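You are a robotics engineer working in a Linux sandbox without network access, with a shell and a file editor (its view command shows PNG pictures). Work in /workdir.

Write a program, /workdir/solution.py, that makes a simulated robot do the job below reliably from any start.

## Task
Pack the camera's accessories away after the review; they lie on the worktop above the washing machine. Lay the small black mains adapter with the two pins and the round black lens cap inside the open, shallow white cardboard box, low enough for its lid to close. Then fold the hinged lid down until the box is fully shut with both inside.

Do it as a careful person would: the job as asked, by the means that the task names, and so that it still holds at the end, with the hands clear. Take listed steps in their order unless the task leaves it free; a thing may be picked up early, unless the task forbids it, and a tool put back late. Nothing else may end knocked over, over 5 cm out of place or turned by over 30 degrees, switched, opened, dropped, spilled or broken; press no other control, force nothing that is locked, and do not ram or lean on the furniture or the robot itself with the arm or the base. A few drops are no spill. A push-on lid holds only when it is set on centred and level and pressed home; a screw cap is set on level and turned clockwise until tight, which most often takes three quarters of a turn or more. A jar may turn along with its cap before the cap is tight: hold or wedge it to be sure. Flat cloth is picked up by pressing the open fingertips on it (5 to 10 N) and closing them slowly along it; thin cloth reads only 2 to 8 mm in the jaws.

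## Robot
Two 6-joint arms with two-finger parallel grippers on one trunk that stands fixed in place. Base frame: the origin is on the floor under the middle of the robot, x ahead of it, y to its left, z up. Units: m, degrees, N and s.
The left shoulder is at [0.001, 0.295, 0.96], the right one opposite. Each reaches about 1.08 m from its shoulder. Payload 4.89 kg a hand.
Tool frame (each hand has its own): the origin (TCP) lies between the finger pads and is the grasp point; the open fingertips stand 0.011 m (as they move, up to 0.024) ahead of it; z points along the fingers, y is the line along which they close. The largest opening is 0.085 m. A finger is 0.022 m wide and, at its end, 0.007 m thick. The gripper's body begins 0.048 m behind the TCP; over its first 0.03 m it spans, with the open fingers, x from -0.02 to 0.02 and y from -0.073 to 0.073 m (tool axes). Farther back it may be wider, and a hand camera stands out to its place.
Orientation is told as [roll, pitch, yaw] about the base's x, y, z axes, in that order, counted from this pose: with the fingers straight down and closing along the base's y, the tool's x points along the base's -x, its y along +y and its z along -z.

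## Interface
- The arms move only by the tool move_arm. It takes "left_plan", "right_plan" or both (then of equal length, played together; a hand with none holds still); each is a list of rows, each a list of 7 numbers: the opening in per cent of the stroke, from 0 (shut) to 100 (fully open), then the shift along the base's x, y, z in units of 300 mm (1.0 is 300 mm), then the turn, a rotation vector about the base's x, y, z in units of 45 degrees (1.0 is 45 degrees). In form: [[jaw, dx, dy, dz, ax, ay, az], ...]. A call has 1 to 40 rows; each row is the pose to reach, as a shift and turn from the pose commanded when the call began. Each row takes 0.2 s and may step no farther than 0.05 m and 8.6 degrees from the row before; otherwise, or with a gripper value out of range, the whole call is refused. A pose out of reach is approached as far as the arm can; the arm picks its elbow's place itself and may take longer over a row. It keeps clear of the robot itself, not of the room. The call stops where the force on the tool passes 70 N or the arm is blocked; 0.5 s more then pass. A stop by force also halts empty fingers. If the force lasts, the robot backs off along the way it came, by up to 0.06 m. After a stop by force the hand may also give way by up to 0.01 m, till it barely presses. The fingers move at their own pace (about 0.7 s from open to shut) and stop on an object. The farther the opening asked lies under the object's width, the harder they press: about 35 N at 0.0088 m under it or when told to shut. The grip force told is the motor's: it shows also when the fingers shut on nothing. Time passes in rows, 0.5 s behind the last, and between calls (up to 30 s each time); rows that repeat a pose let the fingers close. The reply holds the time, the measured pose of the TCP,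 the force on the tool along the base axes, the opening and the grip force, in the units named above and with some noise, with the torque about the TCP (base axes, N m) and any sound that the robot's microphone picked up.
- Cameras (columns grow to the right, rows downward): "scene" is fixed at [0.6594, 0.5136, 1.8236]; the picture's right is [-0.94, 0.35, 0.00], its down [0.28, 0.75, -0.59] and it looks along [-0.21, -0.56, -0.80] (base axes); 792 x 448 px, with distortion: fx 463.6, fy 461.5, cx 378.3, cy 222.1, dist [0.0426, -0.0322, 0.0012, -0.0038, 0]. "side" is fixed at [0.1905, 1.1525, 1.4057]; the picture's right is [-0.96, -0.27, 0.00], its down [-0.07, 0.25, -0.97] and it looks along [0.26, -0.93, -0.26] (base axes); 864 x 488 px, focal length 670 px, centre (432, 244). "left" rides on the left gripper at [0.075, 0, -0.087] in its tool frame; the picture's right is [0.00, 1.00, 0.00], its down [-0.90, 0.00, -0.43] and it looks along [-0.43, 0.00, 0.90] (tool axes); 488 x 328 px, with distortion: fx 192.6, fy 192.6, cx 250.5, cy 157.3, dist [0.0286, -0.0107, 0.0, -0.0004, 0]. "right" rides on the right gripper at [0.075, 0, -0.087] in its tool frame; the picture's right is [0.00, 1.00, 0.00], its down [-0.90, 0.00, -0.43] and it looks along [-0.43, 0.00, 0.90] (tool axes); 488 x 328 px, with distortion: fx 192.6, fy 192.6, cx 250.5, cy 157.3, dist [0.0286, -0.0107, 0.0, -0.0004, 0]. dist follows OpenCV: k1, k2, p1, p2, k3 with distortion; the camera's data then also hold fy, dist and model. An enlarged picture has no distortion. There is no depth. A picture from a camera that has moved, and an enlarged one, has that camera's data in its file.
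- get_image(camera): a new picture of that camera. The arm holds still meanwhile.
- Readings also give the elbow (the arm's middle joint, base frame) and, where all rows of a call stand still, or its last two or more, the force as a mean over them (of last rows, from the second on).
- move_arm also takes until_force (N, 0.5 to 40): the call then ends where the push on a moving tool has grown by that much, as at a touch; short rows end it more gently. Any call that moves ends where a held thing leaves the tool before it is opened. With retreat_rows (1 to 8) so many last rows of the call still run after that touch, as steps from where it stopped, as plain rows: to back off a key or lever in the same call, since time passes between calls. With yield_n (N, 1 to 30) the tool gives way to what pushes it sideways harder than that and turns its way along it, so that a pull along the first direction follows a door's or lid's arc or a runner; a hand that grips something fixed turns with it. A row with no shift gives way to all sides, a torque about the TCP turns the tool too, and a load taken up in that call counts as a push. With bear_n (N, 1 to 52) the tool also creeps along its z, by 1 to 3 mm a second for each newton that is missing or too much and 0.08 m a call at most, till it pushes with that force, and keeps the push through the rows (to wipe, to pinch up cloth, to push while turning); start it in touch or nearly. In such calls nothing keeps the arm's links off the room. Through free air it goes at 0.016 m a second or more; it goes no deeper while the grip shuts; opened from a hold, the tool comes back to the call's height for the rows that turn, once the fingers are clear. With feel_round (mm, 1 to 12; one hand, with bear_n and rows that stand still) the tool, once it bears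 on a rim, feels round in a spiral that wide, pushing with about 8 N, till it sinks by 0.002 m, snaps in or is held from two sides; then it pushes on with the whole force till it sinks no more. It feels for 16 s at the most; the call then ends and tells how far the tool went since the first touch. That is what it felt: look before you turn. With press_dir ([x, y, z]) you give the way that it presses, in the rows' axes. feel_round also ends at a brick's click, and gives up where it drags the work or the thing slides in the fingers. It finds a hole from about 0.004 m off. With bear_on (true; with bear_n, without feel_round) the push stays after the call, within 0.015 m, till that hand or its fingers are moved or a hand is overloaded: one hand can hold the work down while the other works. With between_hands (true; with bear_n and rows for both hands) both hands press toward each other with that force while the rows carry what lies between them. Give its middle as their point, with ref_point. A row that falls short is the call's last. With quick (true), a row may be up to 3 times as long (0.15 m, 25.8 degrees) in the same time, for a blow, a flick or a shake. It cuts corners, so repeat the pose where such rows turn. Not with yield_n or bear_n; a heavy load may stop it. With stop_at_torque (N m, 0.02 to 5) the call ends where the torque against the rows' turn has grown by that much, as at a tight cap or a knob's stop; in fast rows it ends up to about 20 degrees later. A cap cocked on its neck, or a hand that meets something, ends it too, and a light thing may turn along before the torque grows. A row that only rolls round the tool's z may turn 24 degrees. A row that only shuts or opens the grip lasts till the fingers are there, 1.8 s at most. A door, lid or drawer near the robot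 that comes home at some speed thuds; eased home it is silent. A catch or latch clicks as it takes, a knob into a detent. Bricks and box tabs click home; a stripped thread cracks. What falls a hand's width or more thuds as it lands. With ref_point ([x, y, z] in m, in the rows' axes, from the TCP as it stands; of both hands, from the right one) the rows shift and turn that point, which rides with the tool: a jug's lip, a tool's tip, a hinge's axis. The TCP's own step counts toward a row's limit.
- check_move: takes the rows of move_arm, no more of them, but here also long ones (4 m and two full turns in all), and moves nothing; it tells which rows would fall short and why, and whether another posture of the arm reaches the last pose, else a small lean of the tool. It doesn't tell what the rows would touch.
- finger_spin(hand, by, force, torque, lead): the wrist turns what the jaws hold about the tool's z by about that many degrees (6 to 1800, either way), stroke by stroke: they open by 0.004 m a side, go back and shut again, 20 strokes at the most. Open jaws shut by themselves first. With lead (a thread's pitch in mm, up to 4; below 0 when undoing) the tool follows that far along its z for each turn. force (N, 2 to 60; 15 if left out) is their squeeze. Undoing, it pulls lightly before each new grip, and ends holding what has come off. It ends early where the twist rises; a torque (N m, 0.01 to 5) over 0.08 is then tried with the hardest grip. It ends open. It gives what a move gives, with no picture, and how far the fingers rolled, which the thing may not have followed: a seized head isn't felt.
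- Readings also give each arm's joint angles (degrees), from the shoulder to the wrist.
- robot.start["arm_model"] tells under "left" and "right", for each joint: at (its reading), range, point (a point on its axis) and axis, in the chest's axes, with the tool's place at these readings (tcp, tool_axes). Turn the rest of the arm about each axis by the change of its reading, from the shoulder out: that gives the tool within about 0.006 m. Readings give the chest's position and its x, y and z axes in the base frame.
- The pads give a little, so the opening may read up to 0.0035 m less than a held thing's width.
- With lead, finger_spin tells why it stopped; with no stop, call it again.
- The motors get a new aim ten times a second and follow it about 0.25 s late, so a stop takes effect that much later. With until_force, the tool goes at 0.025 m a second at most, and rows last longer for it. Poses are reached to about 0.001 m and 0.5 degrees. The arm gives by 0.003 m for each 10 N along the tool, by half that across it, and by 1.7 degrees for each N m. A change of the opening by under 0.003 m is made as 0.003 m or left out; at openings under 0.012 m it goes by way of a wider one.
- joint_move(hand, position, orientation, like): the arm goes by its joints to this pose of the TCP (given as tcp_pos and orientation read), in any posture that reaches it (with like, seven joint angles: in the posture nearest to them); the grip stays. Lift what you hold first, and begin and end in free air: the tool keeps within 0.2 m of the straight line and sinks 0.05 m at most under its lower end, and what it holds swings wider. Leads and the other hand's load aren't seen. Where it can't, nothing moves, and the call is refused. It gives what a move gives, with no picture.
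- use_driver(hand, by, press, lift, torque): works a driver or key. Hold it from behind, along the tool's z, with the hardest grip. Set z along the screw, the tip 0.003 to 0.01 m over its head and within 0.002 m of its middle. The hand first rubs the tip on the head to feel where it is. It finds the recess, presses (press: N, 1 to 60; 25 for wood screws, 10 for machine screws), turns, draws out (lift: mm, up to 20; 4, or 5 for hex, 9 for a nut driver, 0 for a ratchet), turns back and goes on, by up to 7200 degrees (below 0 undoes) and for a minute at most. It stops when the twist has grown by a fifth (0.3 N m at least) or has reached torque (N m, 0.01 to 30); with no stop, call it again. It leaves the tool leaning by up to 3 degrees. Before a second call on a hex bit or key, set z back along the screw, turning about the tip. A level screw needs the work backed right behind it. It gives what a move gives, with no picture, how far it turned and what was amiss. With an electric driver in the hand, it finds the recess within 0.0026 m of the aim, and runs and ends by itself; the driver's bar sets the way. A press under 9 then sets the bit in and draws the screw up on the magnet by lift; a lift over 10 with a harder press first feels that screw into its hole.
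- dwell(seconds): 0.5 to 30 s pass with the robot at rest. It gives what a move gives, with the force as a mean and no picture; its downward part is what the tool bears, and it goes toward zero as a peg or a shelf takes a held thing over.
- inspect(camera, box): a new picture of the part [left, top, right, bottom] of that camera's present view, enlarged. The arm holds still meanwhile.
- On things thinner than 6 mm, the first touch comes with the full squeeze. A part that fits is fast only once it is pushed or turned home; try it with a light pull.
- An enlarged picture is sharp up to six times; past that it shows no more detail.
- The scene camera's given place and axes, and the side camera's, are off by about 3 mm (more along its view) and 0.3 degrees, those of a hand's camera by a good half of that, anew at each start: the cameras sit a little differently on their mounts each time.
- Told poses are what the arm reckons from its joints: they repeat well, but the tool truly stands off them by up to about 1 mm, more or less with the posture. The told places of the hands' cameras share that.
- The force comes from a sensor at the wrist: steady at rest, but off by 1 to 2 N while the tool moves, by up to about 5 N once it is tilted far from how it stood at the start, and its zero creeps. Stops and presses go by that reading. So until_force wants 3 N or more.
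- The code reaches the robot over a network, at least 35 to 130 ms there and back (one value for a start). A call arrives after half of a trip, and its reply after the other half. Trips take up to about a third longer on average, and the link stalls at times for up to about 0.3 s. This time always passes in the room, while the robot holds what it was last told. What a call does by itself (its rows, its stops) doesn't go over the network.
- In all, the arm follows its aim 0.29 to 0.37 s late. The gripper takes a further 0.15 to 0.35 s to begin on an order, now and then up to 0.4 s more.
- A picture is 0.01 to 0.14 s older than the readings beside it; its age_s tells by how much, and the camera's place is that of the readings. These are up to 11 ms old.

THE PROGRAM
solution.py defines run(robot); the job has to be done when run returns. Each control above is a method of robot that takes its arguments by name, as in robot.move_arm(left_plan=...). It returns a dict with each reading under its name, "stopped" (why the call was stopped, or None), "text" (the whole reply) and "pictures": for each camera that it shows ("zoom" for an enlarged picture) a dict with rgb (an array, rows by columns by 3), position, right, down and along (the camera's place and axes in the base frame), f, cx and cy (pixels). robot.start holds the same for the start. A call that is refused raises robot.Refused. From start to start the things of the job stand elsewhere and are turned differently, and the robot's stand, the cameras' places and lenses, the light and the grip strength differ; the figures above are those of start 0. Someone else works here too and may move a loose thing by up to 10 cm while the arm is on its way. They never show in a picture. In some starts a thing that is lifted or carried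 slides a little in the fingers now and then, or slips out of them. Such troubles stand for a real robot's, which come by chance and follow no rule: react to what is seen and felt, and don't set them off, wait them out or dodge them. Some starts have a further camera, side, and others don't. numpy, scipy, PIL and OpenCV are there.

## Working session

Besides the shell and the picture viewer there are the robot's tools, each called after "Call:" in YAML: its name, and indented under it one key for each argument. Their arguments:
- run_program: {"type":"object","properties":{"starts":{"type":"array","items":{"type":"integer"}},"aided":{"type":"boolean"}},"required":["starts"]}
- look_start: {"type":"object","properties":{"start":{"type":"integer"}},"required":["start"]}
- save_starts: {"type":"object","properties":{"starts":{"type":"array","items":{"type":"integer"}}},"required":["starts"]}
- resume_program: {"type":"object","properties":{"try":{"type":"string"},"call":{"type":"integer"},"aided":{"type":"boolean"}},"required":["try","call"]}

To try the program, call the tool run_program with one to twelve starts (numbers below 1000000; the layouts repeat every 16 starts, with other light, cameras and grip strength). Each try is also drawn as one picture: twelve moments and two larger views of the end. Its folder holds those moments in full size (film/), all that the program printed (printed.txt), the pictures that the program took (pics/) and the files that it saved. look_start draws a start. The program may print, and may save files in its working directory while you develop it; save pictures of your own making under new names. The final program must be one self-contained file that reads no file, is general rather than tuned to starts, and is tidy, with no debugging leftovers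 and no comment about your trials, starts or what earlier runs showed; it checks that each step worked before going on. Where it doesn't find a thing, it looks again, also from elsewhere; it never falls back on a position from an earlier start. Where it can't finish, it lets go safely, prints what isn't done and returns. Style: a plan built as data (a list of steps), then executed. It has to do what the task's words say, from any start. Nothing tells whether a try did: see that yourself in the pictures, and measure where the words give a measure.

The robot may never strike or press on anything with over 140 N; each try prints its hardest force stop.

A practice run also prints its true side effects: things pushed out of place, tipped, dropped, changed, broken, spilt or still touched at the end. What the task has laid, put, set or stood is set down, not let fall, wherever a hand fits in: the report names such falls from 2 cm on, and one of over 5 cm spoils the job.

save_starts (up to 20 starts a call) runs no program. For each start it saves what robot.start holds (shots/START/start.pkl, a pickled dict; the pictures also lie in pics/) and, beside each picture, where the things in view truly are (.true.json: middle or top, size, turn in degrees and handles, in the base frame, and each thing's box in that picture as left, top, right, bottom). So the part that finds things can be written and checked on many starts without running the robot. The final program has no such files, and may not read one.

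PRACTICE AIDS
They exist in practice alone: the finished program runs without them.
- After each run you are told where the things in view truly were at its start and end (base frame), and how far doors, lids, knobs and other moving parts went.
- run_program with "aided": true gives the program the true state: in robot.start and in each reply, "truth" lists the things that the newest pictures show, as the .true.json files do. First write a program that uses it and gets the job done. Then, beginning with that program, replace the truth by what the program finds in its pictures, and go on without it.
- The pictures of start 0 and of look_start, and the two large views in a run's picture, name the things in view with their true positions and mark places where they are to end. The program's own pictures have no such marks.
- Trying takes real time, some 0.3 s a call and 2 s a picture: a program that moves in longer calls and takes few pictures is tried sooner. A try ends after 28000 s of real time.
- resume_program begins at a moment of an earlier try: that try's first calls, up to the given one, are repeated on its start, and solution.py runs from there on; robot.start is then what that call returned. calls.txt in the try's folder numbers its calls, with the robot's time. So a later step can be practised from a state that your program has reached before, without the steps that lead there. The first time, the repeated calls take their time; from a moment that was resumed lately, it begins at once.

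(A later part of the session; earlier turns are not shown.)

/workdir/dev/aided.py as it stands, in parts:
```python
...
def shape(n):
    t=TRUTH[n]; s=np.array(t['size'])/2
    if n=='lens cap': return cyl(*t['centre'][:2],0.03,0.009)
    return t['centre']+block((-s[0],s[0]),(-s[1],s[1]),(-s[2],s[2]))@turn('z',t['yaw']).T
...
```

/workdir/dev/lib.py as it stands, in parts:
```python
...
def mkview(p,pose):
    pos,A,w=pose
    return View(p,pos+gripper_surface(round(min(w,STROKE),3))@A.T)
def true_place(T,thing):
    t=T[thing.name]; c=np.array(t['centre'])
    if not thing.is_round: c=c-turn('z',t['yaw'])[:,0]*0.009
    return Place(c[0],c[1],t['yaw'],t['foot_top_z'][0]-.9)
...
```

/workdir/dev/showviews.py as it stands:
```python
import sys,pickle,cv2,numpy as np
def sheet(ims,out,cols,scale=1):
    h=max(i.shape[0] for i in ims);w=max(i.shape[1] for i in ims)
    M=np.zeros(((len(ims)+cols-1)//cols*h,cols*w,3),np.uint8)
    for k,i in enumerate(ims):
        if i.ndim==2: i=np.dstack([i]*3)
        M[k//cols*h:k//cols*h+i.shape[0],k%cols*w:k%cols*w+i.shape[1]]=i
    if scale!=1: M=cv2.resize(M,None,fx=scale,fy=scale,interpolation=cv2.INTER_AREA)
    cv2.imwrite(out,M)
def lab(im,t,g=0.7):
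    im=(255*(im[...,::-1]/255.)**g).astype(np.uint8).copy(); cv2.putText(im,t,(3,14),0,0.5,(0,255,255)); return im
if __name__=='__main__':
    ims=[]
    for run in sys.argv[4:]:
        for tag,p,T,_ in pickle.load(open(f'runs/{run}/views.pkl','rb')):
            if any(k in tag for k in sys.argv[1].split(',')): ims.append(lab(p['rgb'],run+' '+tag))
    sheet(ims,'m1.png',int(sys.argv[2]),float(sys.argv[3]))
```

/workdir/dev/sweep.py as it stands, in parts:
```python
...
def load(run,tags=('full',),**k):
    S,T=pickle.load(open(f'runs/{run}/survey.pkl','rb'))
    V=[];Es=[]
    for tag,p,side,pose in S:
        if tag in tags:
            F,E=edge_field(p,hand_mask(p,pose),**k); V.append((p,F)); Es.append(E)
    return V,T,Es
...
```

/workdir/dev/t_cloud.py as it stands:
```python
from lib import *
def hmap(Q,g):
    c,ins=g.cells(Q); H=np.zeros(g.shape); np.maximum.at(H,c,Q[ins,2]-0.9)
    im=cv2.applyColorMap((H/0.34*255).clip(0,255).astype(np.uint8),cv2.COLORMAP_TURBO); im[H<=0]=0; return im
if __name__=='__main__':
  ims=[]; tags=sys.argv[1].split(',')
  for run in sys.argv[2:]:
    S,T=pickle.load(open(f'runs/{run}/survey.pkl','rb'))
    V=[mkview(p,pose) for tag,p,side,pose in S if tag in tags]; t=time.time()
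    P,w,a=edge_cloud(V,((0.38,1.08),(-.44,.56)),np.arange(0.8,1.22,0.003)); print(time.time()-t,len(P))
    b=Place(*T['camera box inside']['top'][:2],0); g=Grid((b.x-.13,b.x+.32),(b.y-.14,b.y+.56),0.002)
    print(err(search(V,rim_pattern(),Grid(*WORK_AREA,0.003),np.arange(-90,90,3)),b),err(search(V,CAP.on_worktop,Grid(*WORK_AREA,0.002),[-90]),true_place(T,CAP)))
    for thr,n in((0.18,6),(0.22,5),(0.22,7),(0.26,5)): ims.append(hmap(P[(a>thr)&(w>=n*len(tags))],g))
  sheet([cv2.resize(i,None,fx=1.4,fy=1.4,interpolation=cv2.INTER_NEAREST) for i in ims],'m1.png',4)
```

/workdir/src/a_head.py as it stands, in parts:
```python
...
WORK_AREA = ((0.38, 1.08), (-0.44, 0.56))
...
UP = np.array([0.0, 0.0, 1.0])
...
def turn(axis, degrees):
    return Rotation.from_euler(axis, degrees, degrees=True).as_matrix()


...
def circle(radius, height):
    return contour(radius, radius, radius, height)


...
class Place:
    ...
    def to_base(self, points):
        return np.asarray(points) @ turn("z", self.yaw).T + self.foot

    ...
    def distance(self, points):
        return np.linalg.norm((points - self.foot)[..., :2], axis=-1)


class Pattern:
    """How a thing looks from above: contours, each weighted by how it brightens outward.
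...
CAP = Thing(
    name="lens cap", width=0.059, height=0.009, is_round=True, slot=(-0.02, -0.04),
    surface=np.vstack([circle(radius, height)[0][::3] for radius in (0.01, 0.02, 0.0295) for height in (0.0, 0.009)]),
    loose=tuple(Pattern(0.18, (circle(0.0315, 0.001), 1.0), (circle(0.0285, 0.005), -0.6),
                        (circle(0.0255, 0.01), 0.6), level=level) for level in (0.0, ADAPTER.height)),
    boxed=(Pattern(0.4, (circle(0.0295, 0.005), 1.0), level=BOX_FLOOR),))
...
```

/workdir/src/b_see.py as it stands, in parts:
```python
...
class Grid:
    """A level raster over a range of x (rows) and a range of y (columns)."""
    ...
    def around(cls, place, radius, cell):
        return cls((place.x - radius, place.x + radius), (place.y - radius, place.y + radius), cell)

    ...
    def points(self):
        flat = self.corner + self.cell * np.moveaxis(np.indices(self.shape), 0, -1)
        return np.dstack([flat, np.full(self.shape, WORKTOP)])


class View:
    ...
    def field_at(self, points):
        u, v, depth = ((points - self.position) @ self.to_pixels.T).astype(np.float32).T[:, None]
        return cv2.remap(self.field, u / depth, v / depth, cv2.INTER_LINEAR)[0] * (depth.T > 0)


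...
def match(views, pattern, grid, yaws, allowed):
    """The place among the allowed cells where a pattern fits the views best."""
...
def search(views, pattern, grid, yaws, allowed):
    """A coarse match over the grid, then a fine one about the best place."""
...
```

```bash
cd /workdir && for s in 105 110 111 114 115; do echo == $s; grep -v '^[0-9]*   [lr] ' runs/020_start$s/log.txt | cut -c1-200; cat runs/020_start$s/printed.txt; done
```

```text
== 105
60 BOX (0.6004 -0.1610 0 L0.000 c1.60) 98.5 [0.6, -0.16, 0.918] -90.0 98.0
60 SEE lens cap 36 (0.7196 0.2096 0 L0.000 c1.22) err -0.4 -0.4 yaw +0 L0.000 tilt 0
60 SEE mains adapter 36 (0.5581 0.1887 270 L0.000 c1.19) err -1.9 -0.3 yaw +0 L0.000 tilt 0
96 SEE lens cap 3 (0.7194 0.2102 0 L0.000 c1.78) err -0.6 +0.2 yaw +0 L0.000 tilt 0
101 SEE mains adapter 3 (0.5583 0.1897 272 L0.000 c1.80) err -1.7 +0.7 yaw +2 L0.000 tilt 0
101 CARRY mains adapter lean 0 yaw -88>-133 cost 2.6 toll 0.6 clear 18 top 0.963 (0.8063 0.2297 -133 L0.000 c0.00)
121 EARLY -0.8
133 EARLY 4.4
144 SEE mains adapter 3 (0.8045 0.2292 227 L0.000 c2.00) err -1.7 +0.6 yaw +0 L0.000 tilt 0
150 SEE lens cap 3 (0.7200 0.2100 0 L0.000 c1.67) err +0.0 +0.0 yaw +0 L0.000 tilt 0
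150 CARRY lens cap lean 10 yaw -150>-135 cost 2.4 toll 0.1 clear 16 top 0.960 (0.8045 0.2292 227 L0.024 c2.00)
171 EARLY -0.9
181 EARLY -0.3
192 SEE lens cap 3 (0.8043 0.2283 0 L0.024 c1.39) err +0.3 +0.3 yaw +0 L0.024 tilt 0
197 SEE lens cap 3 (0.8043 0.2275 0 L0.024 c1.07) err +0.3 -0.5 yaw +0 L0.024 tilt 0
205 BOX (0.6008 -0.1606 0 L0.000 c1.94) 98.5 [0.6, -0.16, 0.918] -90.0 98.0
216 SEE lens cap 3 (0.8041 0.2281 0 L0.024 c1.38) err +0.1 +0.1 yaw +0 L0.024 tilt 0
222 SEE lens cap 3 (0.8041 0.2281 0 L0.024 c1.25) err +0.1 +0.1 yaw +0 L0.024 tilt 0
222 CARRY lens cap lean 0 yaw 45>45 cost 6.4 toll 0.7 clear 16 top 1.076 (0.5961 -0.1799 45 L0.003 c0.00)
239 EARLY -1.0
254 EARLY -0.9
266 BOX (0.6005 -0.1602 0 L0.000 c1.96) 98.5 [0.6, -0.16, 0.918] -90.0 97.9
266 SEE lens cap 3 (0.5973 -0.1802 0 L0.003 c2.03) err +1.3 -1.2 yaw +0 L0.004 tilt 0
277 SEE mains adapter 3 (0.8049 0.2287 227 L0.000 c1.99) err -1.2 +0.1 yaw +0 L0.000 tilt 0
277 CARRY mains adapter lean 0 yaw 47>62 cost 5.9 toll 0.0 clear 20 top 1.095 (0.5729 -0.1073 242 L0.003 c0.00)
301 EARLY -1.0
313 EARLY 5.3
326 BOX (0.6009 -0.1605 0 L0.000 c1.95) 98.25 [0.6, -0.16, 0.918] -90.0 97.9
326 SEE lens cap 3 (0.5977 -0.1798 0 L0.003 c2.00) err +1.7 -0.8 yaw +0 L0.004 tilt 0
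326 SEE mains adapter 3 (0.5740 -0.1062 242 L0.003 c1.63) err +0.8 +0.9 yaw -0 L0.004 tilt 0
356 EARLY -1.2
Done.
== 110
58 BOX (0.6491 -0.1590 0 L0.000 c1.71) 98.5 [0.65, -0.16, 0.918] -90.0 98.0
58 SEE lens cap 36 (0.7683 0.2083 0 L0.000 c1.28) err -1.7 -1.7 yaw +0 L0.000 tilt 0
58 SEE mains adapter 36 (0.5801 0.1454 128 L0.000 c1.15) err -2.6 +0.4 yaw -1 L0.000 tilt 0
93 SEE lens cap 3 (0.7689 0.2081 0 L0.000 c1.88) err -1.1 -1.9 yaw +0 L0.000 tilt 0
99 SEE mains adapter 3 (0.5803 0.1441 130 L0.000 c1.46) err -2.4 -0.9 yaw +1 L0.000 tilt 0
99 CARRY mains adapter lean 10 yaw -50>-80 cost 2.6 toll 0.1 clear 18 top 0.964 (0.8523 0.1681 100 L0.000 c0.00)
119 EARLY -0.5
132 EARLY -0.6
142 SEE mains adapter 3 (0.8496 0.1647 99 L0.000 c1.90) err -3.0 -1.5 yaw -1 L0.000 tilt 0
147 SEE lens cap 3 (0.7687 0.2079 0 L0.000 c1.88) err -1.3 -2.1 yaw +0 L0.000 tilt 0
147 CARRY lens cap lean 10 yaw -75>-75 cost 2.2 toll 0.8 clear 16 top 0.960 (0.8496 0.1647 99 L0.024 c1.90)
166 EARLY -0.2
176 EARLY -0.6
185 SEE lens cap 3 (0.8472 0.1653 0 L0.024 c1.18) err -1.8 -0.7 yaw +0 L0.024 tilt 0
190 SEE lens cap 3 (0.8471 0.1652 0 L0.024 c1.17) err -1.9 -0.8 yaw +0 L0.024 tilt 0
198 BOX (0.6502 -0.1586 0 L0.000 c1.94) 98.25 [0.65, -0.16, 0.918] -90.0 98.0
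209 SEE lens cap 3 (0.8469 0.1643 0 L0.024 c1.14) err -2.1 -1.7 yaw +0 L0.024 tilt 0
213 SEE lens cap 3 (0.8469 0.1642 0 L0.024 c1.11) err -2.1 -1.8 yaw +0 L0.024 tilt 0
213 CARRY lens cap lean 10 yaw -90>-90 cost 6.8 toll 1.2 clear 16 top 1.077 (0.6469 -0.1958 -90 L0.003 c0.00)
231 EARLY -0.3
245 EARLY -0.5
259 BOX (0.6499 -0.1582 0 L0.000 c1.96) 98.5 [0.65, -0.16, 0.918] -90.0 97.9
259 SEE lens cap 3 (0.6474 -0.1931 0 L0.003 c1.99) err +0.4 +0.9 yaw +0 L0.004 tilt 0
270 SEE mains adapter 3 (0.8497 0.1649 99 L0.000 c1.85) err -2.8 -1.2 yaw -1 L0.000 tilt 0
270 CARRY mains adapter lean 10 yaw -81>54 cost 5.1 toll 0.1 clear 22 top 1.096 (0.6337 -0.1071 234 L0.003 c0.00)
291 EARLY -0.4
305 EARLY 0.9
320 BOX (0.6503 -0.1585 0 L0.000 c1.98) 98.5 [0.65, -0.16, 0.918] -90.0 97.9
320 SEE lens cap 3 (0.6471 -0.1926 0 L0.003 c2.02) err +0.1 +1.4 yaw +0 L0.004 tilt 0
320 SEE mains adapter 3 (0.6333 -0.1060 234 L0.003 c1.74) err +1.0 +2.7 yaw -0 L0.004 tilt 0
350 EARLY -1.2
Done.
== 111
60 BOX (0.6971 -0.1616 0 L0.000 c1.47) 97.5 [0.7, -0.16, 0.918] -90.0 98.0
60 SEE lens cap 36 (0.8196 0.2096 0 L0.000 c1.17) err -0.4 -0.4 yaw +0 L0.000 tilt 0
60 SEE mains adapter 36 (0.6374 0.1895 5 L0.000 c1.32) err -2.7 -1.6 yaw -1 L0.000 tilt 0
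96 SEE lens cap 3 (0.8194 0.2094 0 L0.000 c1.66) err -0.6 -0.6 yaw +0 L0.000 tilt 0
102 SEE mains adapter 3 (0.6377 0.1904 6 L0.000 c1.90) err -2.3 -0.6 yaw +0 L0.000 tilt 0
102 CARRY mains adapter lean 10 yaw 6>-39 cost 3.7 toll 0.1 clear 16 top 0.964 (0.9017 0.1664 -39 L0.000 c0.00)
122 EARLY -0.1
135 EARLY 14.2
144 SEE mains adapter 3 (0.9034 0.1666 323 L0.000 c1.65) err -0.5 +1.0 yaw +1 L0.000 tilt 0
149 SEE lens cap 3 (0.8200 0.2092 0 L0.000 c1.77) err +0.0 -0.8 yaw +0 L0.000 tilt 0
149 CARRY lens cap lean 10 yaw 15>-30 cost 2.6 toll 0.1 clear 17 top 0.960 (0.9034 0.1666 323 L0.024 c1.65)
166 EARLY -0.1
177 EARLY -0.4
185 SEE lens cap 3 (0.9040 0.1657 0 L0.024 c1.24) err +1.0 -1.3 yaw +0 L0.024 tilt 0
189 SEE lens cap 3 (0.9032 0.1657 0 L0.024 c1.02) err +0.2 -1.3 yaw +0 L0.024 tilt 0
198 BOX (0.6989 -0.1619 -0 L0.000 c1.85) 97.25 [0.7, -0.16, 0.918] -90.0 98.0
208 SEE lens cap 3 (0.9038 0.1662 0 L0.024 c1.23) err +0.8 -0.8 yaw +0 L0.024 tilt 0
213 SEE lens cap 3 (0.9135 0.1625 0 L0.024 c1.00) err +10.5 -4.5 yaw +0 L0.024 tilt 0
213 CARRY lens cap lean 10 yaw -45>-45 cost 7.6 toll 1.7 clear 22 top 1.077 (0.6975 -0.1895 -45 L0.003 c0.00)
229 EARLY -0.1
244 EARLY -0.1
258 BOX (0.6986 -0.1622 -0 L0.000 c1.88) 97.5 [0.7, -0.16, 0.918] -90.0 97.9
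258 SEE lens cap 3 (0.6890 -0.1853 0 L0.003 c1.92) err -2.0 -2.3 yaw +0 L0.004 tilt 0
268 SEE mains adapter 3 (0.9028 0.1667 323 L0.000 c1.68) err -1.1 +1.2 yaw +1 L0.000 tilt 0
268 CARRY mains adapter lean 10 yaw -37>98 cost 7.8 toll 0.2 clear 25 top 1.096 (0.6708 -0.1213 98 L0.003 c0.00)
287 EARLY 0.0
301 EARLY 9.2
314 BOX (0.6983 -0.1625 -0 L0.000 c1.88) 97.5 [0.7, -0.16, 0.918] -90.0 97.9
314 SEE lens cap 3 (0.6887 -0.1856 0 L0.003 c1.87) err -2.3 -2.6 yaw +0 L0.004 tilt 0
314 SEE mains adapter 3 (0.6689 -0.1232 280 L0.003 c1.44) err -2.3 -3.3 yaw -178 L0.004 tilt 0
345 EARLY -1.8
Done.
== 114
58 BOX (0.5984 -0.1603 0 L0.000 c1.55) 98.25 [0.6, -0.16, 0.918] -90.0 98.0
58 SEE lens cap 36 (0.7190 0.2110 0 L0.000 c1.48) err -1.0 +1.0 yaw +0 L0.000 tilt 0
58 SEE mains adapter 36 (0.5182 0.2181 291 L0.000 c1.65) err -1.3 +1.8 yaw -2 L0.000 tilt 0
93 SEE lens cap 3 (0.7196 0.2116 0 L0.000 c1.91) err -0.4 +1.6 yaw +0 L0.000 tilt 0
98 SEE mains adapter 3 (0.5198 0.2190 291 L0.000 c1.75) err +0.3 +2.7 yaw -2 L0.000 tilt 0
98 CARRY mains adapter lean -25 yaw -69>-129 cost 4.9 toll 1.1 clear 18 top 1.002 (0.8078 0.2350 -129 L0.000 c0.00)
120 EARLY 0.2
132 EARLY 4.8
143 SEE mains adapter 3 (0.8067 0.2347 232 L0.000 c1.93) err -1.0 +2.7 yaw +1 L0.000 tilt 0
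149 SEE lens cap 3 (0.7201 0.2115 0 L0.000 c1.99) err +0.1 +1.5 yaw +0 L0.000 tilt 0
149 CARRY lens cap lean 10 yaw -150>-135 cost 2.2 toll 0.2 clear 16 top 0.960 (0.8067 0.2347 232 L0.024 c1.93)
170 EARLY 0.4
186 SEE mains adapter 3 (0.7267 0.1547 0 L0.000 c-1.00) err -81.0 -77.3 yaw +129 L0.000 tilt 0
191 SEE mains adapter 3 (0.8954 0.2964 80 L0.000 c0.76) err +87.8 +64.4 yaw -151 L0.000 tilt 0
255 BOX (0.5984 -0.1603 0 L0.000 c1.52) 98.25 [0.6, -0.16, 0.918] -90.0 98.0
255 SEE lens cap 36 (0.9043 0.2556 0 L0.000 c0.68) err +137.3 +42.6 yaw +0 L-0.002 tilt 28
255 SEE mains adapter 36 (0.8068 0.2361 48 L0.000 c0.65) err -0.9 +4.1 yaw +177 L0.000 tilt 0
290 SEE mains adapter 3 (0.8093 0.2364 48 L0.000 c1.04) err +1.6 +4.4 yaw +177 L0.000 tilt 0
295 SEE mains adapter 3 (0.8086 0.2363 48 L0.000 c0.91) err +0.9 +4.3 yaw +177 L0.000 tilt 0
361 BOX (0.5984 -0.1603 0 L0.000 c1.50) 98.25 [0.6, -0.16, 0.918] -90.0 98.0
361 SEE lens cap 36 (0.9049 0.2589 0 L0.000 c0.69) err +137.9 +45.9 yaw +0 L-0.002 tilt 28
361 SEE mains adapter 36 (0.8074 0.2361 48 L0.000 c0.69) err -0.3 +4.1 yaw +177 L0.000 tilt 0
397 SEE mains adapter 3 (0.8092 0.2364 45 L0.000 c0.97) err +1.5 +4.4 yaw +174 L0.000 tilt 0
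402 SEE mains adapter 3 (0.8091 0.2363 48 L0.000 c0.85) err +1.4 +4.3 yaw +177 L0.000 tilt 0
466 BOX (0.5984 -0.1603 0 L0.000 c1.53) 98.25 [0.6, -0.16, 0.918] -90.0 98.0
466 SEE lens cap 36 (0.9049 0.2549 0 L0.000 c0.67) err +137.9 +41.9 yaw +0 L-0.002 tilt 28
466 SEE mains adapter 36 (0.7734 0.2441 226 L0.000 c0.69) err -34.3 +12.1 yaw -5 L0.000 tilt 0
502 SEE lens cap 3 (0.8995 0.2645 0 L0.000 c0.54) err +132.5 +51.5 yaw +0 L-0.002 tilt 28
506 SEE lens cap 3 (0.8109 0.2255 0 L0.000 c0.78) err +43.9 +12.5 yaw +0 L-0.002 tilt 28
Trying to rest the cap on the adapter for a deep grip: the lens cap slipped out of the fingers.
Trying to rest the cap on the adapter for a deep grip: the mains adapter is not where it was expected.
Trying to rest the cap on the adapter for a deep grip: the mains adapter is not where it was expected.
Trying to rest the cap on the adapter for a deep grip: the mains adapter is not where it was expected.
Trying to set the adapter in a clear place beside the cap: the lens cap is not where it was expected.
Not done: find the box, the adapter and the cap; set the adapter in a clear place beside the cap; rest the cap on the adapter for a deep grip; lay the cap in the box; lay the adapter in the box; fold the lid down; make sure that the box is shut.
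== 115
58 BOX (0.6998 -0.1603 -0 L0.000 c1.75) 98.0 [0.7, -0.16, 0.918] -90.0 98.0
58 SEE lens cap 36 (0.8203 0.2096 0 L0.000 c1.66) err +0.3 -0.4 yaw +0 L0.000 tilt 0
58 SEE mains adapter 36 (0.6228 0.1454 2 L0.000 c1.70) err -1.2 -1.5 yaw +1 L0.000 tilt 0
93 SEE lens cap 3 (0.8201 0.2094 0 L0.000 c1.91) err +0.1 -0.6 yaw +0 L0.000 tilt 0
98 SEE mains adapter 3 (0.6223 0.1457 2 L0.000 c2.13) err -1.7 -1.1 yaw +1 L0.000 tilt 0
98 CARRY mains adapter lean 10 yaw 2>-13 cost 4.1 toll 0.5 clear 16 top 0.964 (0.9023 0.2017 -13 L0.000 c0.00)
118 EARLY -0.5
129 SEE lens cap 3 (0.8207 0.2092 0 L0.000 c1.89) err +0.7 -0.8 yaw +0 L0.000 tilt 0
135 SEE mains adapter 3 (0.6100 0.1311 94 L0.000 c0.69) err -53.3 +36.9 yaw +108 L0.000 tilt 0
141 SEE mains adapter 3 (0.6617 0.0936 346 L0.000 c1.47) err -1.6 -0.6 yaw -0 L0.000 tilt 0
Trying to set the adapter in a clear place beside the cap: the fingers did not close on the mains adapter.
Trying to set the adapter in a clear place beside the cap: there is no clear way to grip and carry the mains adapter.
Trying to set the adapter in a clear place beside the cap: there is no clear way to grip and carry the mains adapter.
Trying to set the adapter in a clear place beside the cap: there is no clear way to grip and carry the mains adapter.
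Trying to set the adapter in a clear place beside the cap: there is no clear way to grip and carry the mains adapter.
Not done: set the adapter in a clear place beside the cap; rest the cap on the adapter for a deep grip; lay the cap in the box; lay the adapter in the box; fold the lid down; make sure that the box is shut.
```

```bash
cd /workdir && cat dev/lib.py dev/t_plan2.py dev/t_rand.py dev/t_plan.py; ls runs/020_start115/pics | tail; ls runs/020_start115/film
```

```text
import sys,pickle,time,glob
sys.path.insert(0,'/workdir/dev')
from showviews import sheet,lab
exec(compile(''.join(open(f).read() for f in sorted(glob.glob('/workdir/src/[a-y]_*.py'))),'/workdir/solution.py','exec'))
def mkview(p,pose):
    pos,A,w=pose
    return View(p,pos+gripper_surface(round(min(w,STROKE),3))@A.T)
def true_place(T,thing):
    t=T[thing.name]; c=np.array(t['centre'])
    if not thing.is_round: c=c-turn('z',t['yaw'])[:,0]*0.009
    return Place(c[0],c[1],t['yaw'],t['foot_top_z'][0]-.9)
def wrapd(a): return (a+180)%360-180
def err(p,q): return '(%+.1f %+.1f %+4.0f) s=%.2f'%((p.x-q.x)*1e3,(p.y-q.y)*1e3,wrapd(p.yaw-q.yaw),p.certainty)
from lib import *
import os,t_plan
from t_plan import LAY,Fake
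def room_cloud(run):
    V,EV=pickle.load(open(f'runs/{run}/looks.pkl','rb')); T=EV[0][2]
    P=np.load(f'runs/{run}/cloud.npy'); b=Place(*T['camera box inside']['top'][:2],0)
    P=P[~(cKDTree(b.to_base(box_surface(98))).query(P)[0]<.012)&~within_box(b,P,.008)]
    for th in (CAP,ADAPTER): P=P[~((P[:,2]<.912+th.height)&(true_place(T,th).distance(P)<.05))]
    return P-[b.x-.6,b.y+.21,0]
if __name__=='__main__':
    t_plan.ims=ims=[]; nsteps=int(os.environ.get('N',6))
    for run in sys.argv[1].split(','):
        P=room_cloud('018_start'+run)
        for s in map(int,sys.argv[2:]):
            dx,dy,x,y,yaw=LAY[s]; t_plan.s,t_plan.dx,t_plan.dy=s,dx,dy
            j=Fake(); j.box=Place(.6+dx,-.21+dy,0); j.lid_angle=98; j.fixtures=P+[dx,dy,0]
            j.places={CAP:Place(.72+dx,.16+dy,0),ADAPTER:Place(x+dx-.009*np.cos(np.radians(yaw)),y+dy-.009*np.sin(np.radians(yaw)),yaw)}
            for rep in range(nsteps):
                step=next(st for st in PLAN if not st.is_done(j))
                if step is PLAN[-2]: break
                print('c'+run,end=' ')
                try: step.act(j)
                except Trouble as e: print(s,e); break
    sheet(ims,'m%s.png'%os.environ.get('M','1'),4)
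from lib import *
import t_plan,os
from t_plan import LAY,Fake
from t_plan2 import room_cloud
t_plan.ims=ims=[]; rng=np.random.default_rng(int(sys.argv[1])); N=int(sys.argv[2])
C=[room_cloud('018_start%d'%s) for s in (0,3,5,7,9,10,13,14)]
OBS=[(.62,.225,.04),(.657,.044,.036),(.589,-.011,.04),(.607,.056,.012),(.535,.002,.012),(.9,.078,.036),(.94,.245,.08),(.72,.16,.03)]
import io,contextlib
n=0; bad=[]
while n<N:
    s=int(rng.integers(16)); dx,dy,x,y,yaw=LAY[s]
    if rng.random()<.25: x,y,yaw=(.805,.175,rng.uniform(-180,180)) if rng.random()<.6 else (.764,.249,rng.uniform(-180,180))
    a=rng.uniform(0,6.28); r=rng.uniform(.04,.1); x+=r*np.cos(a); y+=r*np.sin(a)
    p=Place(x-.009*np.cos(np.radians(yaw)),y-.009*np.sin(np.radians(yaw)),yaw); S=p.to_base(ADAPTER.surface)
    if x<.515 or y>.31 or any((np.hypot(S[:,0]-ox,S[:,1]-oy)<orr+.008).any() for ox,oy,orr in OBS) or ((S[:,0]>.775)&(S[:,1]<.03)).any(): continue
    n+=1; t_plan.s,t_plan.dx,t_plan.dy=s,dx,dy
    j=Fake(); j.box=Place(.6+dx,-.21+dy,0); j.lid_angle=98; j.fixtures=C[rng.integers(8)]+[dx,dy,0]
    j.places={CAP:Place(.72+dx,.16+dy,0),ADAPTER:replace(p,x=p.x+dx,y=p.y+dy)}
    pl=j.planner(ADAPTER); t1,t2=(pl.grips(ADAPTER,tw)[0].tolls.min() for tw in((0,180),(90,270)))
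    buf=io.StringIO(); k=len(ims); e=''
    with contextlib.redirect_stdout(buf):
        try: j.stage_adapter()
        except Trouble as ex: e='FAIL'
    if t1>8 or e: print('dx%.2f (%.3f %.3f %4.0f) side %.1f end %.1f'%(dx,x,y,yaw,t1,t2),e,' || '.join(l.split(' ',2)[2].rsplit(' n',1)[0] for l in buf.getvalue().strip().split('\n') if l),flush=True)
    else: del ims[k:]
sheet(ims[:16],'m%s.png'%sys.argv[1],4)
from lib import *
import os
from t_cloud import hmap
LAY={0:(0,0,.518,.28,84),1:(.05,.1,.71,.267,-38),2:(0,.05,.523,.158,-67),3:(.1,.05,.533,.097,1),4:(0,0,.524,.186,88),5:(0,0,.579,.138,172),6:(.05,.1,.731,.235,-174),7:(.05,0,.519,.117,-103),8:(0,.1,.536,.149,-56),9:(0,.05,.56,.13,-90),10:(.05,0,.515,.27,-91),11:(.05,.05,.531,.259,21),12:(.05,.05,.531,.147,-109),13:(.05,.05,.729,.263,157),14:(.05,.05,.527,.102,129),15:(.1,.05,.549,.142,6)}
def draw(job,r,txt):
    box=job.box; g=Grid((box.x-.15,box.x+.27),(box.y-.13,box.y+.55),0.0017); im=hmap(job.obstacles(list(job.places)),g)
    for k,p in enumerate(r.poses):
        u,v=int((p[1]-g.corner[1])/g.cell),int((p[0]-g.corner[0])/g.cell)
        cv2.circle(im,(u,v),2,(255,255,255) if p[2]<.945 else (0,255,255) if p[2]<.97 else (255,0,255) if p[2]<1.02 else (0,0,255),-1)
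        if k in(0,len(r.poses)-1):
            A=tool_axes(p); e=A[:2,1]*.045/g.cell; c=A[:2,0]*.08/g.cell
            cv2.line(im,(int(u-e[1]),int(v-e[0])),(int(u+e[1]),int(v+e[0])),(160,160,160)); cv2.line(im,(u,v),(int(u+c[1]),int(v+c[0])),(255,0,255))
    cv2.putText(im,txt,(3,14),0,0.45,(0,255,255)); return im
class Fake(Job):
    def __init__(self): self.fresh={'box'}; self.stage=Place(0,0,0); self.is_shut=False; self.t=time.time()
    def look_at(self,t): pass
    def carry(self,r):
        object.__setattr__(r,'poses',[r.first_pose,*r.way,r.last_pose])
        th=r.grip.thing; d=[x for x in DEBUG if x[0]==r.grip][-1]; n=len(DEBUG); DEBUG.clear()
        txt='%d %s lean %d yaw %.0f>%.0f cost %.1f toll %.1f'%(s,th.name[:1],r.grip.lean,r.poses[0][5],r.poses[-1][5],d[1],d[3])
        print(txt,'minclear %.0f rows %d end(%.3f %.3f) n%d t %.0f'%(d[2].min()*1e3,len(subdivide(r.poses[:-1],LONGEST_STEP)),r.end.x-dx,r.end.y-dy,n,time.time()-self.t)); self.t=time.time()
        ims.append(draw(self,r,txt)); self.places[th]=r.end
if __name__=='__main__':
    P=np.load('runs/012_start8/cloud.npy'); b0=Place(.6,-.11,0)
    P=P[~(cKDTree(b0.to_base(box_surface(98))).query(P)[0]<.012)&~within_box(b0,P,.008)]-[0,.1,0]
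    P=P[~((P[:,2]<.936)&(np.hypot(P[:,0]-.536,P[:,1]-.149)<.05))]
    ims=[]
    for s in map(int,sys.argv[1:]):
        dx,dy,x,y,yaw=LAY[s]; j=Fake(); j.box=Place(.6+dx,-.21+dy,0); j.lid_angle=98; j.fixtures=P+[dx,dy,0]
        j.places={CAP:Place(.72+dx,.16+dy,0),ADAPTER:Place(x+dx-.009*np.cos(np.radians(yaw)),y+dy-.009*np.sin(np.radians(yaw)),yaw)}
        for rep in range(6):
            step=next(st for st in PLAN if not st.is_done(j))
            if step is PLAN[-2]: break
            try: step.act(j)
            except Trouble as e: print(s,e); break
    sheet(ims,'m%s.png'%os.environ.get('M','1'),4)
118_zoom.json
118_zoom.png
120_zoom.json
120_zoom.png
123_zoom.json
123_zoom.png
125_zoom.json
125_zoom.png
127_zoom.json
127_zoom.png
00_0s.png
01_11s.png
02_17s.png
03_30s.png
04_42s.png
05_48s.png
06_90s.png
07_95s.png
08_115s.png
09_129s.png
10_137s.png
11_157s.png
```

```bash
cd /workdir && cat dev/showviews.py; cat > dev/t_show.py <<'E'
from lib import *
run=sys.argv[1]; V,EV=pickle.load(open(f'runs/{run}/looks.pkl','rb'))
idx=[int(a) for a in sys.argv[2:]]
ims=[]
for i in idx:
    for n in EV[i][1][:3]:
        im=V[n][0]['rgb'][...,::-1].copy(); im=np.clip(255*(im/255.)**0.6,0,255).astype(np.uint8)
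        s=400/max(im.shape[:2]); ims.append(cv2.resize(im,None,fx=s,fy=s))
H=max(i.shape[0] for i in ims); W=max(i.shape[1] for i in ims)
ims=[cv2.copyMakeBorder(i,0,H-i.shape[0],0,W-i.shape[1],0) for i in ims]
cv2.imwrite('s.png',np.vstack([np.hstack(ims[k:k+3]) for k in range(0,len(ims),3)]))
print([(k,e[0]) for k,e in enumerate(EV)])
E
python dev/t_show.py 020_start115 -1 && cp s.png s1.png; python dev/t_show.py 020_start114 7 && cp s.png s2.png;  python dev/t_show.py 020_start111 7 && python -c "
import cv2,numpy as np
a=[cv2.imread(f) for f in ('s1.png','s2.png','s.png')]
W=max(i.shape[1] for i in a)
cv2.imwrite('s.png',np.vstack([cv2.copyMakeBorder(i,0,0,0,W-i.shape[1],0) for i in a]))"
```

```text
import sys,pickle,cv2,numpy as np
def sheet(ims,out,cols,scale=1):
    h=max(i.shape[0] for i in ims);w=max(i.shape[1] for i in ims)
    M=np.zeros(((len(ims)+cols-1)//cols*h,cols*w,3),np.uint8)
    for k,i in enumerate(ims):
        if i.ndim==2: i=np.dstack([i]*3)
        M[k//cols*h:k//cols*h+i.shape[0],k%cols*w:k%cols*w+i.shape[1]]=i
    if scale!=1: M=cv2.resize(M,None,fx=scale,fy=scale,interpolation=cv2.INTER_AREA)
    cv2.imwrite(out,M)
def lab(im,t,g=0.7):
    im=(255*(im[...,::-1]/255.)**g).astype(np.uint8).copy(); cv2.putText(im,t,(3,14),0,0.5,(0,255,255)); return im
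if __name__=='__main__':
    ims=[]
    for run in sys.argv[4:]:
        for tag,p,T,_ in pickle.load(open(f'runs/{run}/views.pkl','rb')):
            if any(k in tag for k in sys.argv[1].split(',')): ims.append(lab(p['rgb'],run+' '+tag))
    sheet(ims,'m1.png',int(sys.argv[2]),float(sys.argv[3]))
[(0, 'box'), (1, 'lens cap'), (2, 'mains adapter'), (3, 'lens cap'), (4, 'mains adapter'), (5, 'lens cap'), (6, 'mains adapter'), (7, 'mains adapter')]
[(0, 'box'), (1, 'lens cap'), (2, 'mains adapter'), (3, 'lens cap'), (4, 'mains adapter'), (5, 'mains adapter'), (6, 'lens cap'), (7, 'mains adapter'), (8, 'mains adapter'), (9, 'box'), (10, 'lens cap'), (11, 'mains adapter'), (12, 'mains adapter'), (13, 'mains adapter'), (14, 'box'), (15, 'lens cap'), (16, 'mains adapter'), (17, 'mains adapter'), (18, 'mains adapter'), (19, 'box'), (20, 'lens cap'), (21, 'mains adapter'), (22, 'lens cap'), (23, 'lens cap')]
[(0, 'box'), (1, 'lens cap'), (2, 'mains adapter'), (3, 'lens cap'), (4, 'mains adapter'), (5, 'mains adapter'), (6, 'lens cap'), (7, 'lens cap'), (8, 'lens cap'), (9, 'box'), (10, 'lens cap'), (11, 'lens cap'), (12, 'box'), (13, 'lens cap'), (14, 'mains adapter'), (15, 'box'), (16, 'lens cap'), (17, 'mains adapter')]
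```

View /workdir/s.png

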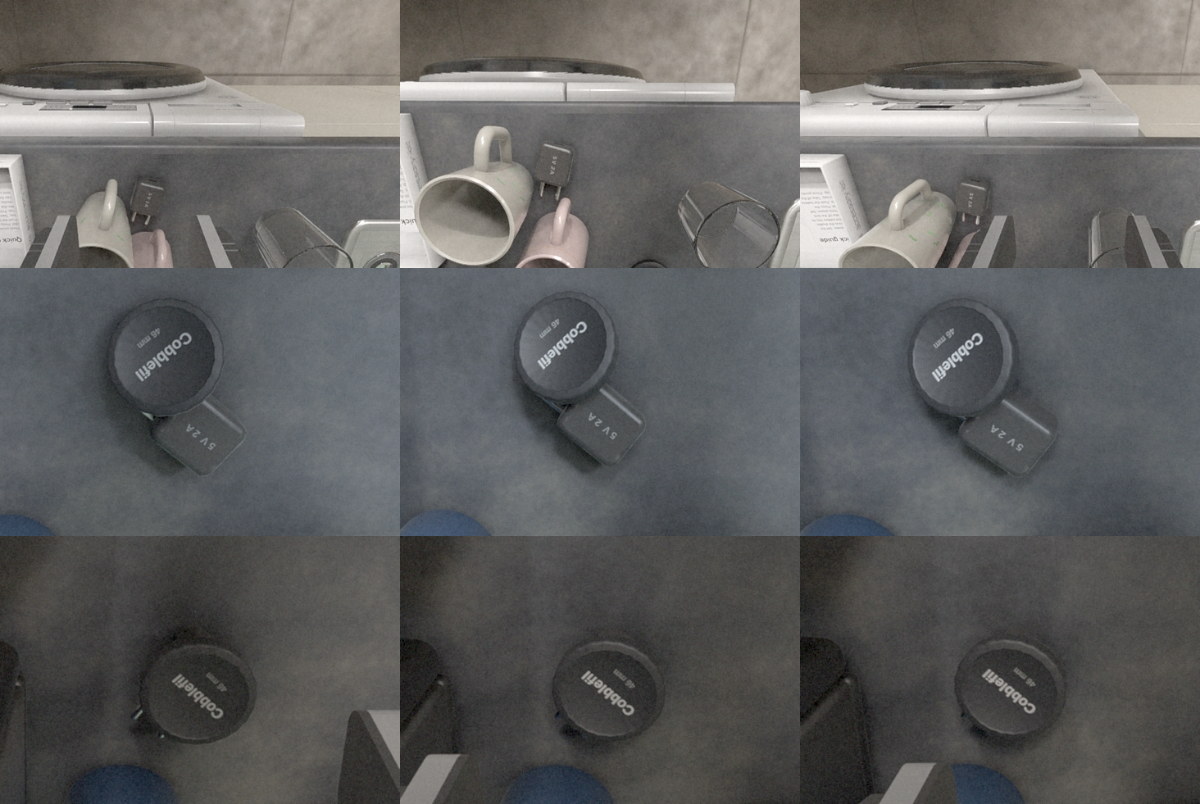

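```bash
cd /workdir
cat > dev/t_perch.py <<'E'
from lib import *
import matplotlib
R=np.arange(.020,.038,.00075); Z=np.arange(-.002,.0131,.001)
M={'flat':[], 'perch':[]}
for run in sorted(glob.glob('runs/019_*')+glob.glob('runs/020_*')):
    V,EV=pickle.load(open(run+'/looks.pkl','rb')); seen=set()
    for name,nums,T in EV:
        if name!='lens cap' or len(nums)!=3 or tuple(nums) in seen: continue
        seen.add(tuple(nums)); p=true_place(T,CAP)
        if T[name]['tilt']>3 or p.y<0: continue
        k='perch' if p.level>.015 else 'flat'
        views=[mkview(*V[n]) for n in nums]
        # refine centre with the present pattern
        pat=CAP.loose[k=='perch']; g=Grid.around(p,.045,.0007); q=match(views,pat,g,[0.],p.distance(g.points())<.004)
        q=replace(q,level=.024*(k=='perch'))
        m=np.zeros((len(Z),len(R)))
        for i,z in enumerate(Z):
            for j,r in enumerate(R):
                pts,nr=circle(r,z); tot=sum(v.field_at(q.to_base(pts)) for v in views)
                m[i,j]=np.mean((tot[:,:2]*nr).sum(1)/(tot[:,2]+.51))
        M[k].append(m)
np.set_printoptions(linewidth=200,precision=0,suppress=True)
for k in M:
    A=np.array(M[k]); print(k,len(A)); print('   ',np.round(R*1e3).astype(int))
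    for z,row in zip(Z,A.mean(0)): print('%3.0f'%(z*1e3),np.round(row*100).astype(int))
    print('sd ',np.round(A.std(0)[8]*100).astype(int))
E
sed -i '/import matplotlib/d' dev/t_perch.py; python dev/t_perch.py
```

```text
flat 36
    [20 21 22 22 23 24 25 25 26 27 28 28 29 30 31 31 32 33 34 34 35 36 37 37]
 -2 [  3   7  11  13  11   9   5   0  -8 -17 -21 -19 -10   3  17  29  38  45  50  50  47  42  37  33]
 -1 [  1   5  10  13  12  10   6   2  -6 -17 -25 -25 -15   3  21  34  42  49  51  50  46  41  36  32]
  0 [ -1   3   9  12  13  10   8   5  -4 -17 -29 -32 -19   4  26  40  47  51  51  49  45  40  35  31]
  1 [ -2   1   7  11  13  11   9   7  -1 -16 -32 -37 -23   6  32  46  51  52  51  49  44  39  34  30]
  2 [ -2   0   4   9  12  11  10   8   0 -16 -33 -40 -25   7  36  50  53  53  51  47  43  38  33  30]
  3 [ -2  -1   2   6  10  11  10   9   1 -15 -33 -40 -24   9  40  54  55  53  50  46  42  37  33  29]
  4 [ -2  -2   0   3   8  10  10   9   1 -14 -31 -37 -22  11  41  55  56  53  49  45  41  36  32  29]
  5 [ -2  -2  -2   1   5   7   9   9   2 -12 -27 -32 -17  12  40  54  56  53  49  44  39  35  31  28]
  6 [ -2  -3  -3  -2   1   4   7   9   3  -9 -21 -25 -11  13  37  51  55  53  48  43  38  34  31  28]
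  7 [ -2  -3  -3  -3  -3  -2   4   8   5  -5 -15 -16  -6  14  34  48  54  53  48  43  38  34  30  28]
  8 [-2 -3 -3 -5 -8 -8  0  8  8  0 -8 -8  0 15 30 43 51 52 48 42 37 33 30 27]
  9 [ -2  -3  -4  -6 -12 -15  -4   9  13   6  -1   0   6  15  27  38  47  50  47  42  37  33  29  27]
 10 [ -2  -3  -4  -9 -17 -21  -8  10  18  12   5   6  11  16  24  34  43  48  47  42  36  32  29  26]
 11 [ -2  -3  -5 -12 -22 -25  -9  12  23  18  11  11  15  18  23  31  39  45  45  42  36  32  28  25]
 12 [ -2  -4  -8 -16 -26 -26  -9  15  27  23  16  15  18  20  23  28  35  41  44  41  36  31  27  24]
 13 [ -3  -5 -11 -20 -28 -25  -7  17  29  26  20  18  20  22  23  26  31  37  41  40  36  31  27  23]
sd  [1 1 1 2 4 4 3 2 3 3 7 9 7 3 4 4 2 2 3 3 3 2 2 2]
perch 31
    [20 21 22 22 23 24 25 25 26 27 28 28 29 30 31 31 32 33 34 34 35 36 37 37]
 -2 [  6  12  16  17  17  15  10   0 -11 -20 -21 -16  -6   5  14  20  26  31  34  34  32  30  27  25]
 -1 [  4  10  15  18  18  17  13   4  -9 -20 -25 -22 -10   5  17  24  30  33  34  34  32  29  27  25]
  0 [  2   7  13  17  19  18  15   7  -6 -21 -29 -27 -14   6  21  29  33  34  34  32  31  29  27  25]
  1 [  0   5  11  16  19  19  17  10  -4 -21 -32 -32 -17   7  26  34  35  34  32  31  30  28  27  25]
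  2 [ -1   3   8  14  18  20  19  12  -2 -20 -33 -34 -18   9  30  37  36  33  31  30  29  28  27  26]
  3 [ -1   1   5  11  17  20  20  12  -2 -19 -33 -33 -17  11  33  39  35  31  29  29  29  29  28  26]
  4 [ -1   0   3   8  15  20  20  12  -2 -18 -29 -30 -13  14  33  38  34  30  28  28  29  29  28  26]
  5 [ -1  -1   1   5  12  18  18  10  -2 -15 -24 -23  -7  15  31  36  32  29  28  28  29  29  28  26]
  6 [ -2  -2  -1   2   8  14  15   9  -2 -11 -16 -13  -1  15  27  31  30  28  28  28  29  28  28  26]
  7 [-2 -2 -2  0  4  8 10  7  0 -6 -7 -3  4 14 22 27 28 28 28 28 29 28 27 26]
  8 [-2 -2 -2 -1 -1  0  4  6  5  2  3  6  9 13 17 22 26 28 28 29 28 28 27 26]
  9 [-2 -2 -2 -4 -8 -9 -2  7 11 11 11 13 13 12 13 18 23 27 29 29 28 28 27 25]
 10 [ -2  -2  -2  -7 -15 -17  -6   8  18  19  18  19  16  12  11  14  21  26  28  29  28  27  26  25]
 11 [ -2  -1  -4 -11 -21 -22  -9  11  24  27  24  22  18  13  10  12  19  24  28  28  28  27  25  25]
 12 [ -2  -2  -7 -17 -26 -25  -9  14  29  33  29  24  20  14  10  11  16  22  26  28  27  26  25  24]
 13 [ -2  -4 -12 -22 -29 -24  -7  17  33  36  32  26  21  16  12  11  15  20  25  27  26  25  24  24]
sd  [ 1  2  4  6  8  8  6  3  3  4  8 11  9  6  7  7  5  3  4  4  3  3  2  2]
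```

```bash
cd /workdir && cat > dev/t_cap.py <<'E'
from lib import *
def cap_pat(strokes,level=0.0,tilt=0.0,conv=1.0):
    out=[]
    for r,z,w in strokes:
        p,n=circle(r,z)
        if tilt:
            p=p@turn('y',-tilt).T+UP*0.0295*np.sin(np.radians(tilt))
            p[:,2]=np.round(p[:,2]/.004)*.004
        out.append(((p,n),w))
    return Pattern(conv,*out,level=level)
C={'old':[(.0315,.001,1),(.0285,.005,-.6),(.0255,.01,.6)],
   'a':[(.031,.003,1),(.028,.003,-.9),(.0265,.011,.7),(.0235,.011,-.6)],
   'b':[(.0308,.003,1),(.028,.003,-1),(.0265,.011,.5),(.0235,.011,-.4),(.005,.009,-1.0)],
   'c':[(.0308,.003,1),(.028,.003,-1),(.0265,.012,.7),(.0235,.012,-.7),(.024,.003,.3)],
   }
if __name__=='__main__':
  res={}
  for run in sorted(glob.glob('runs/019_*')+glob.glob('runs/020_*')):
    V,EV=pickle.load(open(run+'/looks.pkl','rb')); seen=set()
    for name,nums,T in EV:
        if name!='lens cap' or len(nums)!=3 or tuple(nums) in seen: continue
        seen.add(tuple(nums)); p=true_place(T,CAP)
        if p.y<0 or T[name]['tilt']>3: continue
        k=int(p.level>.015)
        views=[mkview(*V[n]) for n in nums]; g=Grid.around(p,.16,.0015); d=p.distance(g.points())
        for c,st in C.items():
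            pats=[cap_pat(st,l) for l in (0,.024)]
            t=search(views,pats[k],g,[0.],d<.006); o=search(views,pats[1-k],g,[0.],d<.11); f=match(views,pats[k],g,[0.],(d>.007)&(d<.11))
            res.setdefault((c,k),[]).append((t.certainty,o.certainty,f.certainty,t.certainty/o.certainty,t.certainty/f.certainty,p.distance(t.foot)*1e3))
  np.set_printoptions(precision=2,suppress=True,linewidth=200)
  for key in sorted(res):
    A=np.array(res[key]); print(key,'min',A.min(0),'med',np.median(A,0),'max',A.max(0))
E
python dev/t_cap.py
```

```text
('a', 0) min [0.33 0.08 0.08 2.78 2.88 0.22] med [0.38 0.1  0.09 3.82 4.02 1.35] max [0.43 0.14 0.11 4.52 5.37 3.91]
('a', 1) min [0.27 0.09 0.1  1.91 2.51 0.63] med [0.34 0.12 0.11 3.02 2.99 1.84] max [0.42 0.17 0.13 3.86 3.93 4.  ]
('b', 0) min [0.32 0.08 0.07 2.56 3.2  0.71] med [0.37 0.1  0.08 3.78 4.39 1.54] max [0.42 0.14 0.1  4.64 6.27 3.77]
('b', 1) min [0.27 0.09 0.08 2.22 2.82 0.14] med [0.33 0.11 0.09 2.92 3.81 1.61] max [0.41 0.15 0.12 4.02 4.68 3.77]
('c', 0) min [0.3  0.07 0.06 2.89 3.33 0.71] med [0.36 0.09 0.07 3.91 4.82 1.54] max [0.4  0.13 0.09 4.59 5.54 3.77]
('c', 1) min [0.27 0.07 0.07 2.48 3.04 0.14] med [0.33 0.11 0.08 3.18 3.6  1.61] max [0.41 0.14 0.1  4.45 4.93 3.77]
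('old', 0) min [0.28 0.14 0.12 1.55 1.6  0.7 ] med [0.34 0.16 0.15 2.18 2.34 1.54] max [0.38 0.19 0.18 2.77 2.79 4.44]
('old', 1) min [0.18 0.12 0.13 1.19 1.02 0.14] med [0.26 0.14 0.17 1.86 1.59 1.61] max [0.31 0.18 0.19 2.5  2.33 3.77]
```

```bash
cd /workdir && cat > dev/t_cap2.py <<'E'
from t_cap import *
st=C['c']; flat=[cap_pat(st,l,0,.18) for l in (0,.024)]; lean=[cap_pat(st,0,t,.18) for t in (14,24,34)]
for run in sys.argv[1:]:
    V,EV=pickle.load(open('runs/'+run+'/looks.pkl','rb')); seen=set()
    for name,nums,T in EV:
        if name=='box' or tuple(nums) in seen: continue
        if name!='lens cap' and T['lens cap']['tilt']<5: continue
        seen.add(tuple(nums)); p=true_place(T,CAP)
        if p.y<0: continue
        views=[mkview(*V[n]) for n in nums]; g=Grid.around(p,.16,.0015) if len(nums)==3 else Grid(*WORK_AREA,.002); d=p.distance(g.points()); al=d<(.11 if len(nums)==3 else 9)
        t0=time.time(); F=[search(views,q,g,[0.],al) for q in flat]+[search(views,q,g,np.arange(0,360,20.),al) for q in lean]
        print(run[4:],len(nums),'L%.3f tilt %d'%(p.level,T['lens cap']['tilt']),' | '.join('%.2f d%.0f y%.0f'%(f.certainty,p.distance(f.foot)*1e3,f.yaw) for f in F),'%.1fs'%(time.time()-t0),flush=True)
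E
python dev/t_cap2.py 020_start114 020_start111
```

```text
start114 36 L0.000 tilt 0 1.47 d2 y0 | 0.32 d462 y0 | 0.82 d5 y260 | 0.54 d5 y64 | 0.50 d6 y-4 12.7s
start114 3 L0.000 tilt 0 1.96 d2 y0 | 0.51 d3 y0 | 1.43 d4 y96 | 1.15 d3 y64 | 1.12 d5 y-8 5.1s
start114 3 L0.000 tilt 0 2.05 d2 y0 | 0.45 d3 y0 | 1.34 d4 y96 | 1.08 d3 y60 | 1.06 d4 y44 5.1s
start114 3 L-0.002 tilt 28 0.64 d5 y0 | 0.64 d3 y0 | 0.95 d3 y184 | 1.63 d2 y32 | 1.19 d4 y24 5.2s
start114 3 L-0.002 tilt 28 0.64 d6 y0 | 0.61 d1 y0 | 0.86 d4 y196 | 1.57 d2 y32 | 1.15 d3 y20 5.1s
start114 36 L-0.002 tilt 28 0.44 d4 y0 | 0.33 d9 y0 | 0.61 d3 y12 | 0.90 d1 y32 | 0.80 d2 y28 11.5s
start114 3 L-0.002 tilt 28 0.66 d6 y0 | 0.66 d2 y0 | 0.97 d3 y196 | 1.63 d2 y32 | 1.19 d4 y24 5.1s
start114 3 L-0.002 tilt 28 0.67 d6 y0 | 0.62 d2 y0 | 0.84 d5 y96 | 1.54 d2 y32 | 1.11 d3 y20 5.1s
start114 36 L-0.002 tilt 28 0.38 d5 y0 | 0.40 d7 y0 | 0.58 d3 y16 | 0.81 d1 y32 | 0.78 d2 y32 12.1s
start114 3 L-0.002 tilt 28 0.66 d6 y0 | 0.62 d2 y0 | 0.95 d3 y188 | 1.64 d2 y32 | 1.23 d2 y24 5.3s
start114 3 L-0.002 tilt 28 0.65 d5 y0 | 0.60 d2 y0 | 0.85 d6 y44 | 1.56 d2 y32 | 1.17 d3 y20 5.1s
start114 36 L-0.002 tilt 28 0.44 d2 y0 | 0.31 d7 y0 | 0.62 d3 y12 | 0.82 d1 y32 | 0.81 d2 y32 12.3s
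start114 3 L-0.002 tilt 28 0.29 d44 y0 | 0.27 d45 y0 | 0.39 d43 y200 | 0.39 d78 y200 | 0.39 d43 y80 5.1s
start114 3 L-0.002 tilt 28 0.82 d6 y0 | 0.51 d8 y0 | 1.01 d5 y48 | 1.49 d1 y32 | 1.07 d3 y20 5.1s
start111 36 L0.000 tilt 0 0.90 d1 y0 | 0.32 d464 y0 | 0.58 d6 y272 | 0.38 d185 y92 | 0.35 d6 y40 12.2s
start111 3 L0.000 tilt 0 1.87 d1 y0 | 0.65 d8 y0 | 1.45 d2 y60 | 1.15 d3 y40 | 1.29 d5 y0 5.7s
start111 3 L0.000 tilt 0 1.96 d1 y0 | 0.59 d10 y0 | 1.45 d2 y60 | 1.12 d3 y40 | 1.26 d5 y0 5.3s
start111 3 L0.024 tilt 0 0.68 d20 y0 | 1.84 d2 y0 | 0.96 d12 y336 | 0.84 d10 y52 | 0.88 d4 y12 5.2s
start111 3 L0.024 tilt 0 0.62 d19 y0 | 1.61 d1 y0 | 0.91 d11 y328 | 0.74 d9 y280 | 0.84 d4 y0 5.3s
start111 3 L0.024 tilt 0 0.75 d21 y0 | 1.98 d2 y0 | 0.91 d4 y140 | 0.92 d10 y0 | 0.92 d5 y12 5.2s
start111 3 L0.024 tilt 0 0.62 d19 y0 | 1.64 d2 y0 | 0.98 d12 y348 | 0.86 d10 y48 | 0.87 d4 y0 5.1s
```

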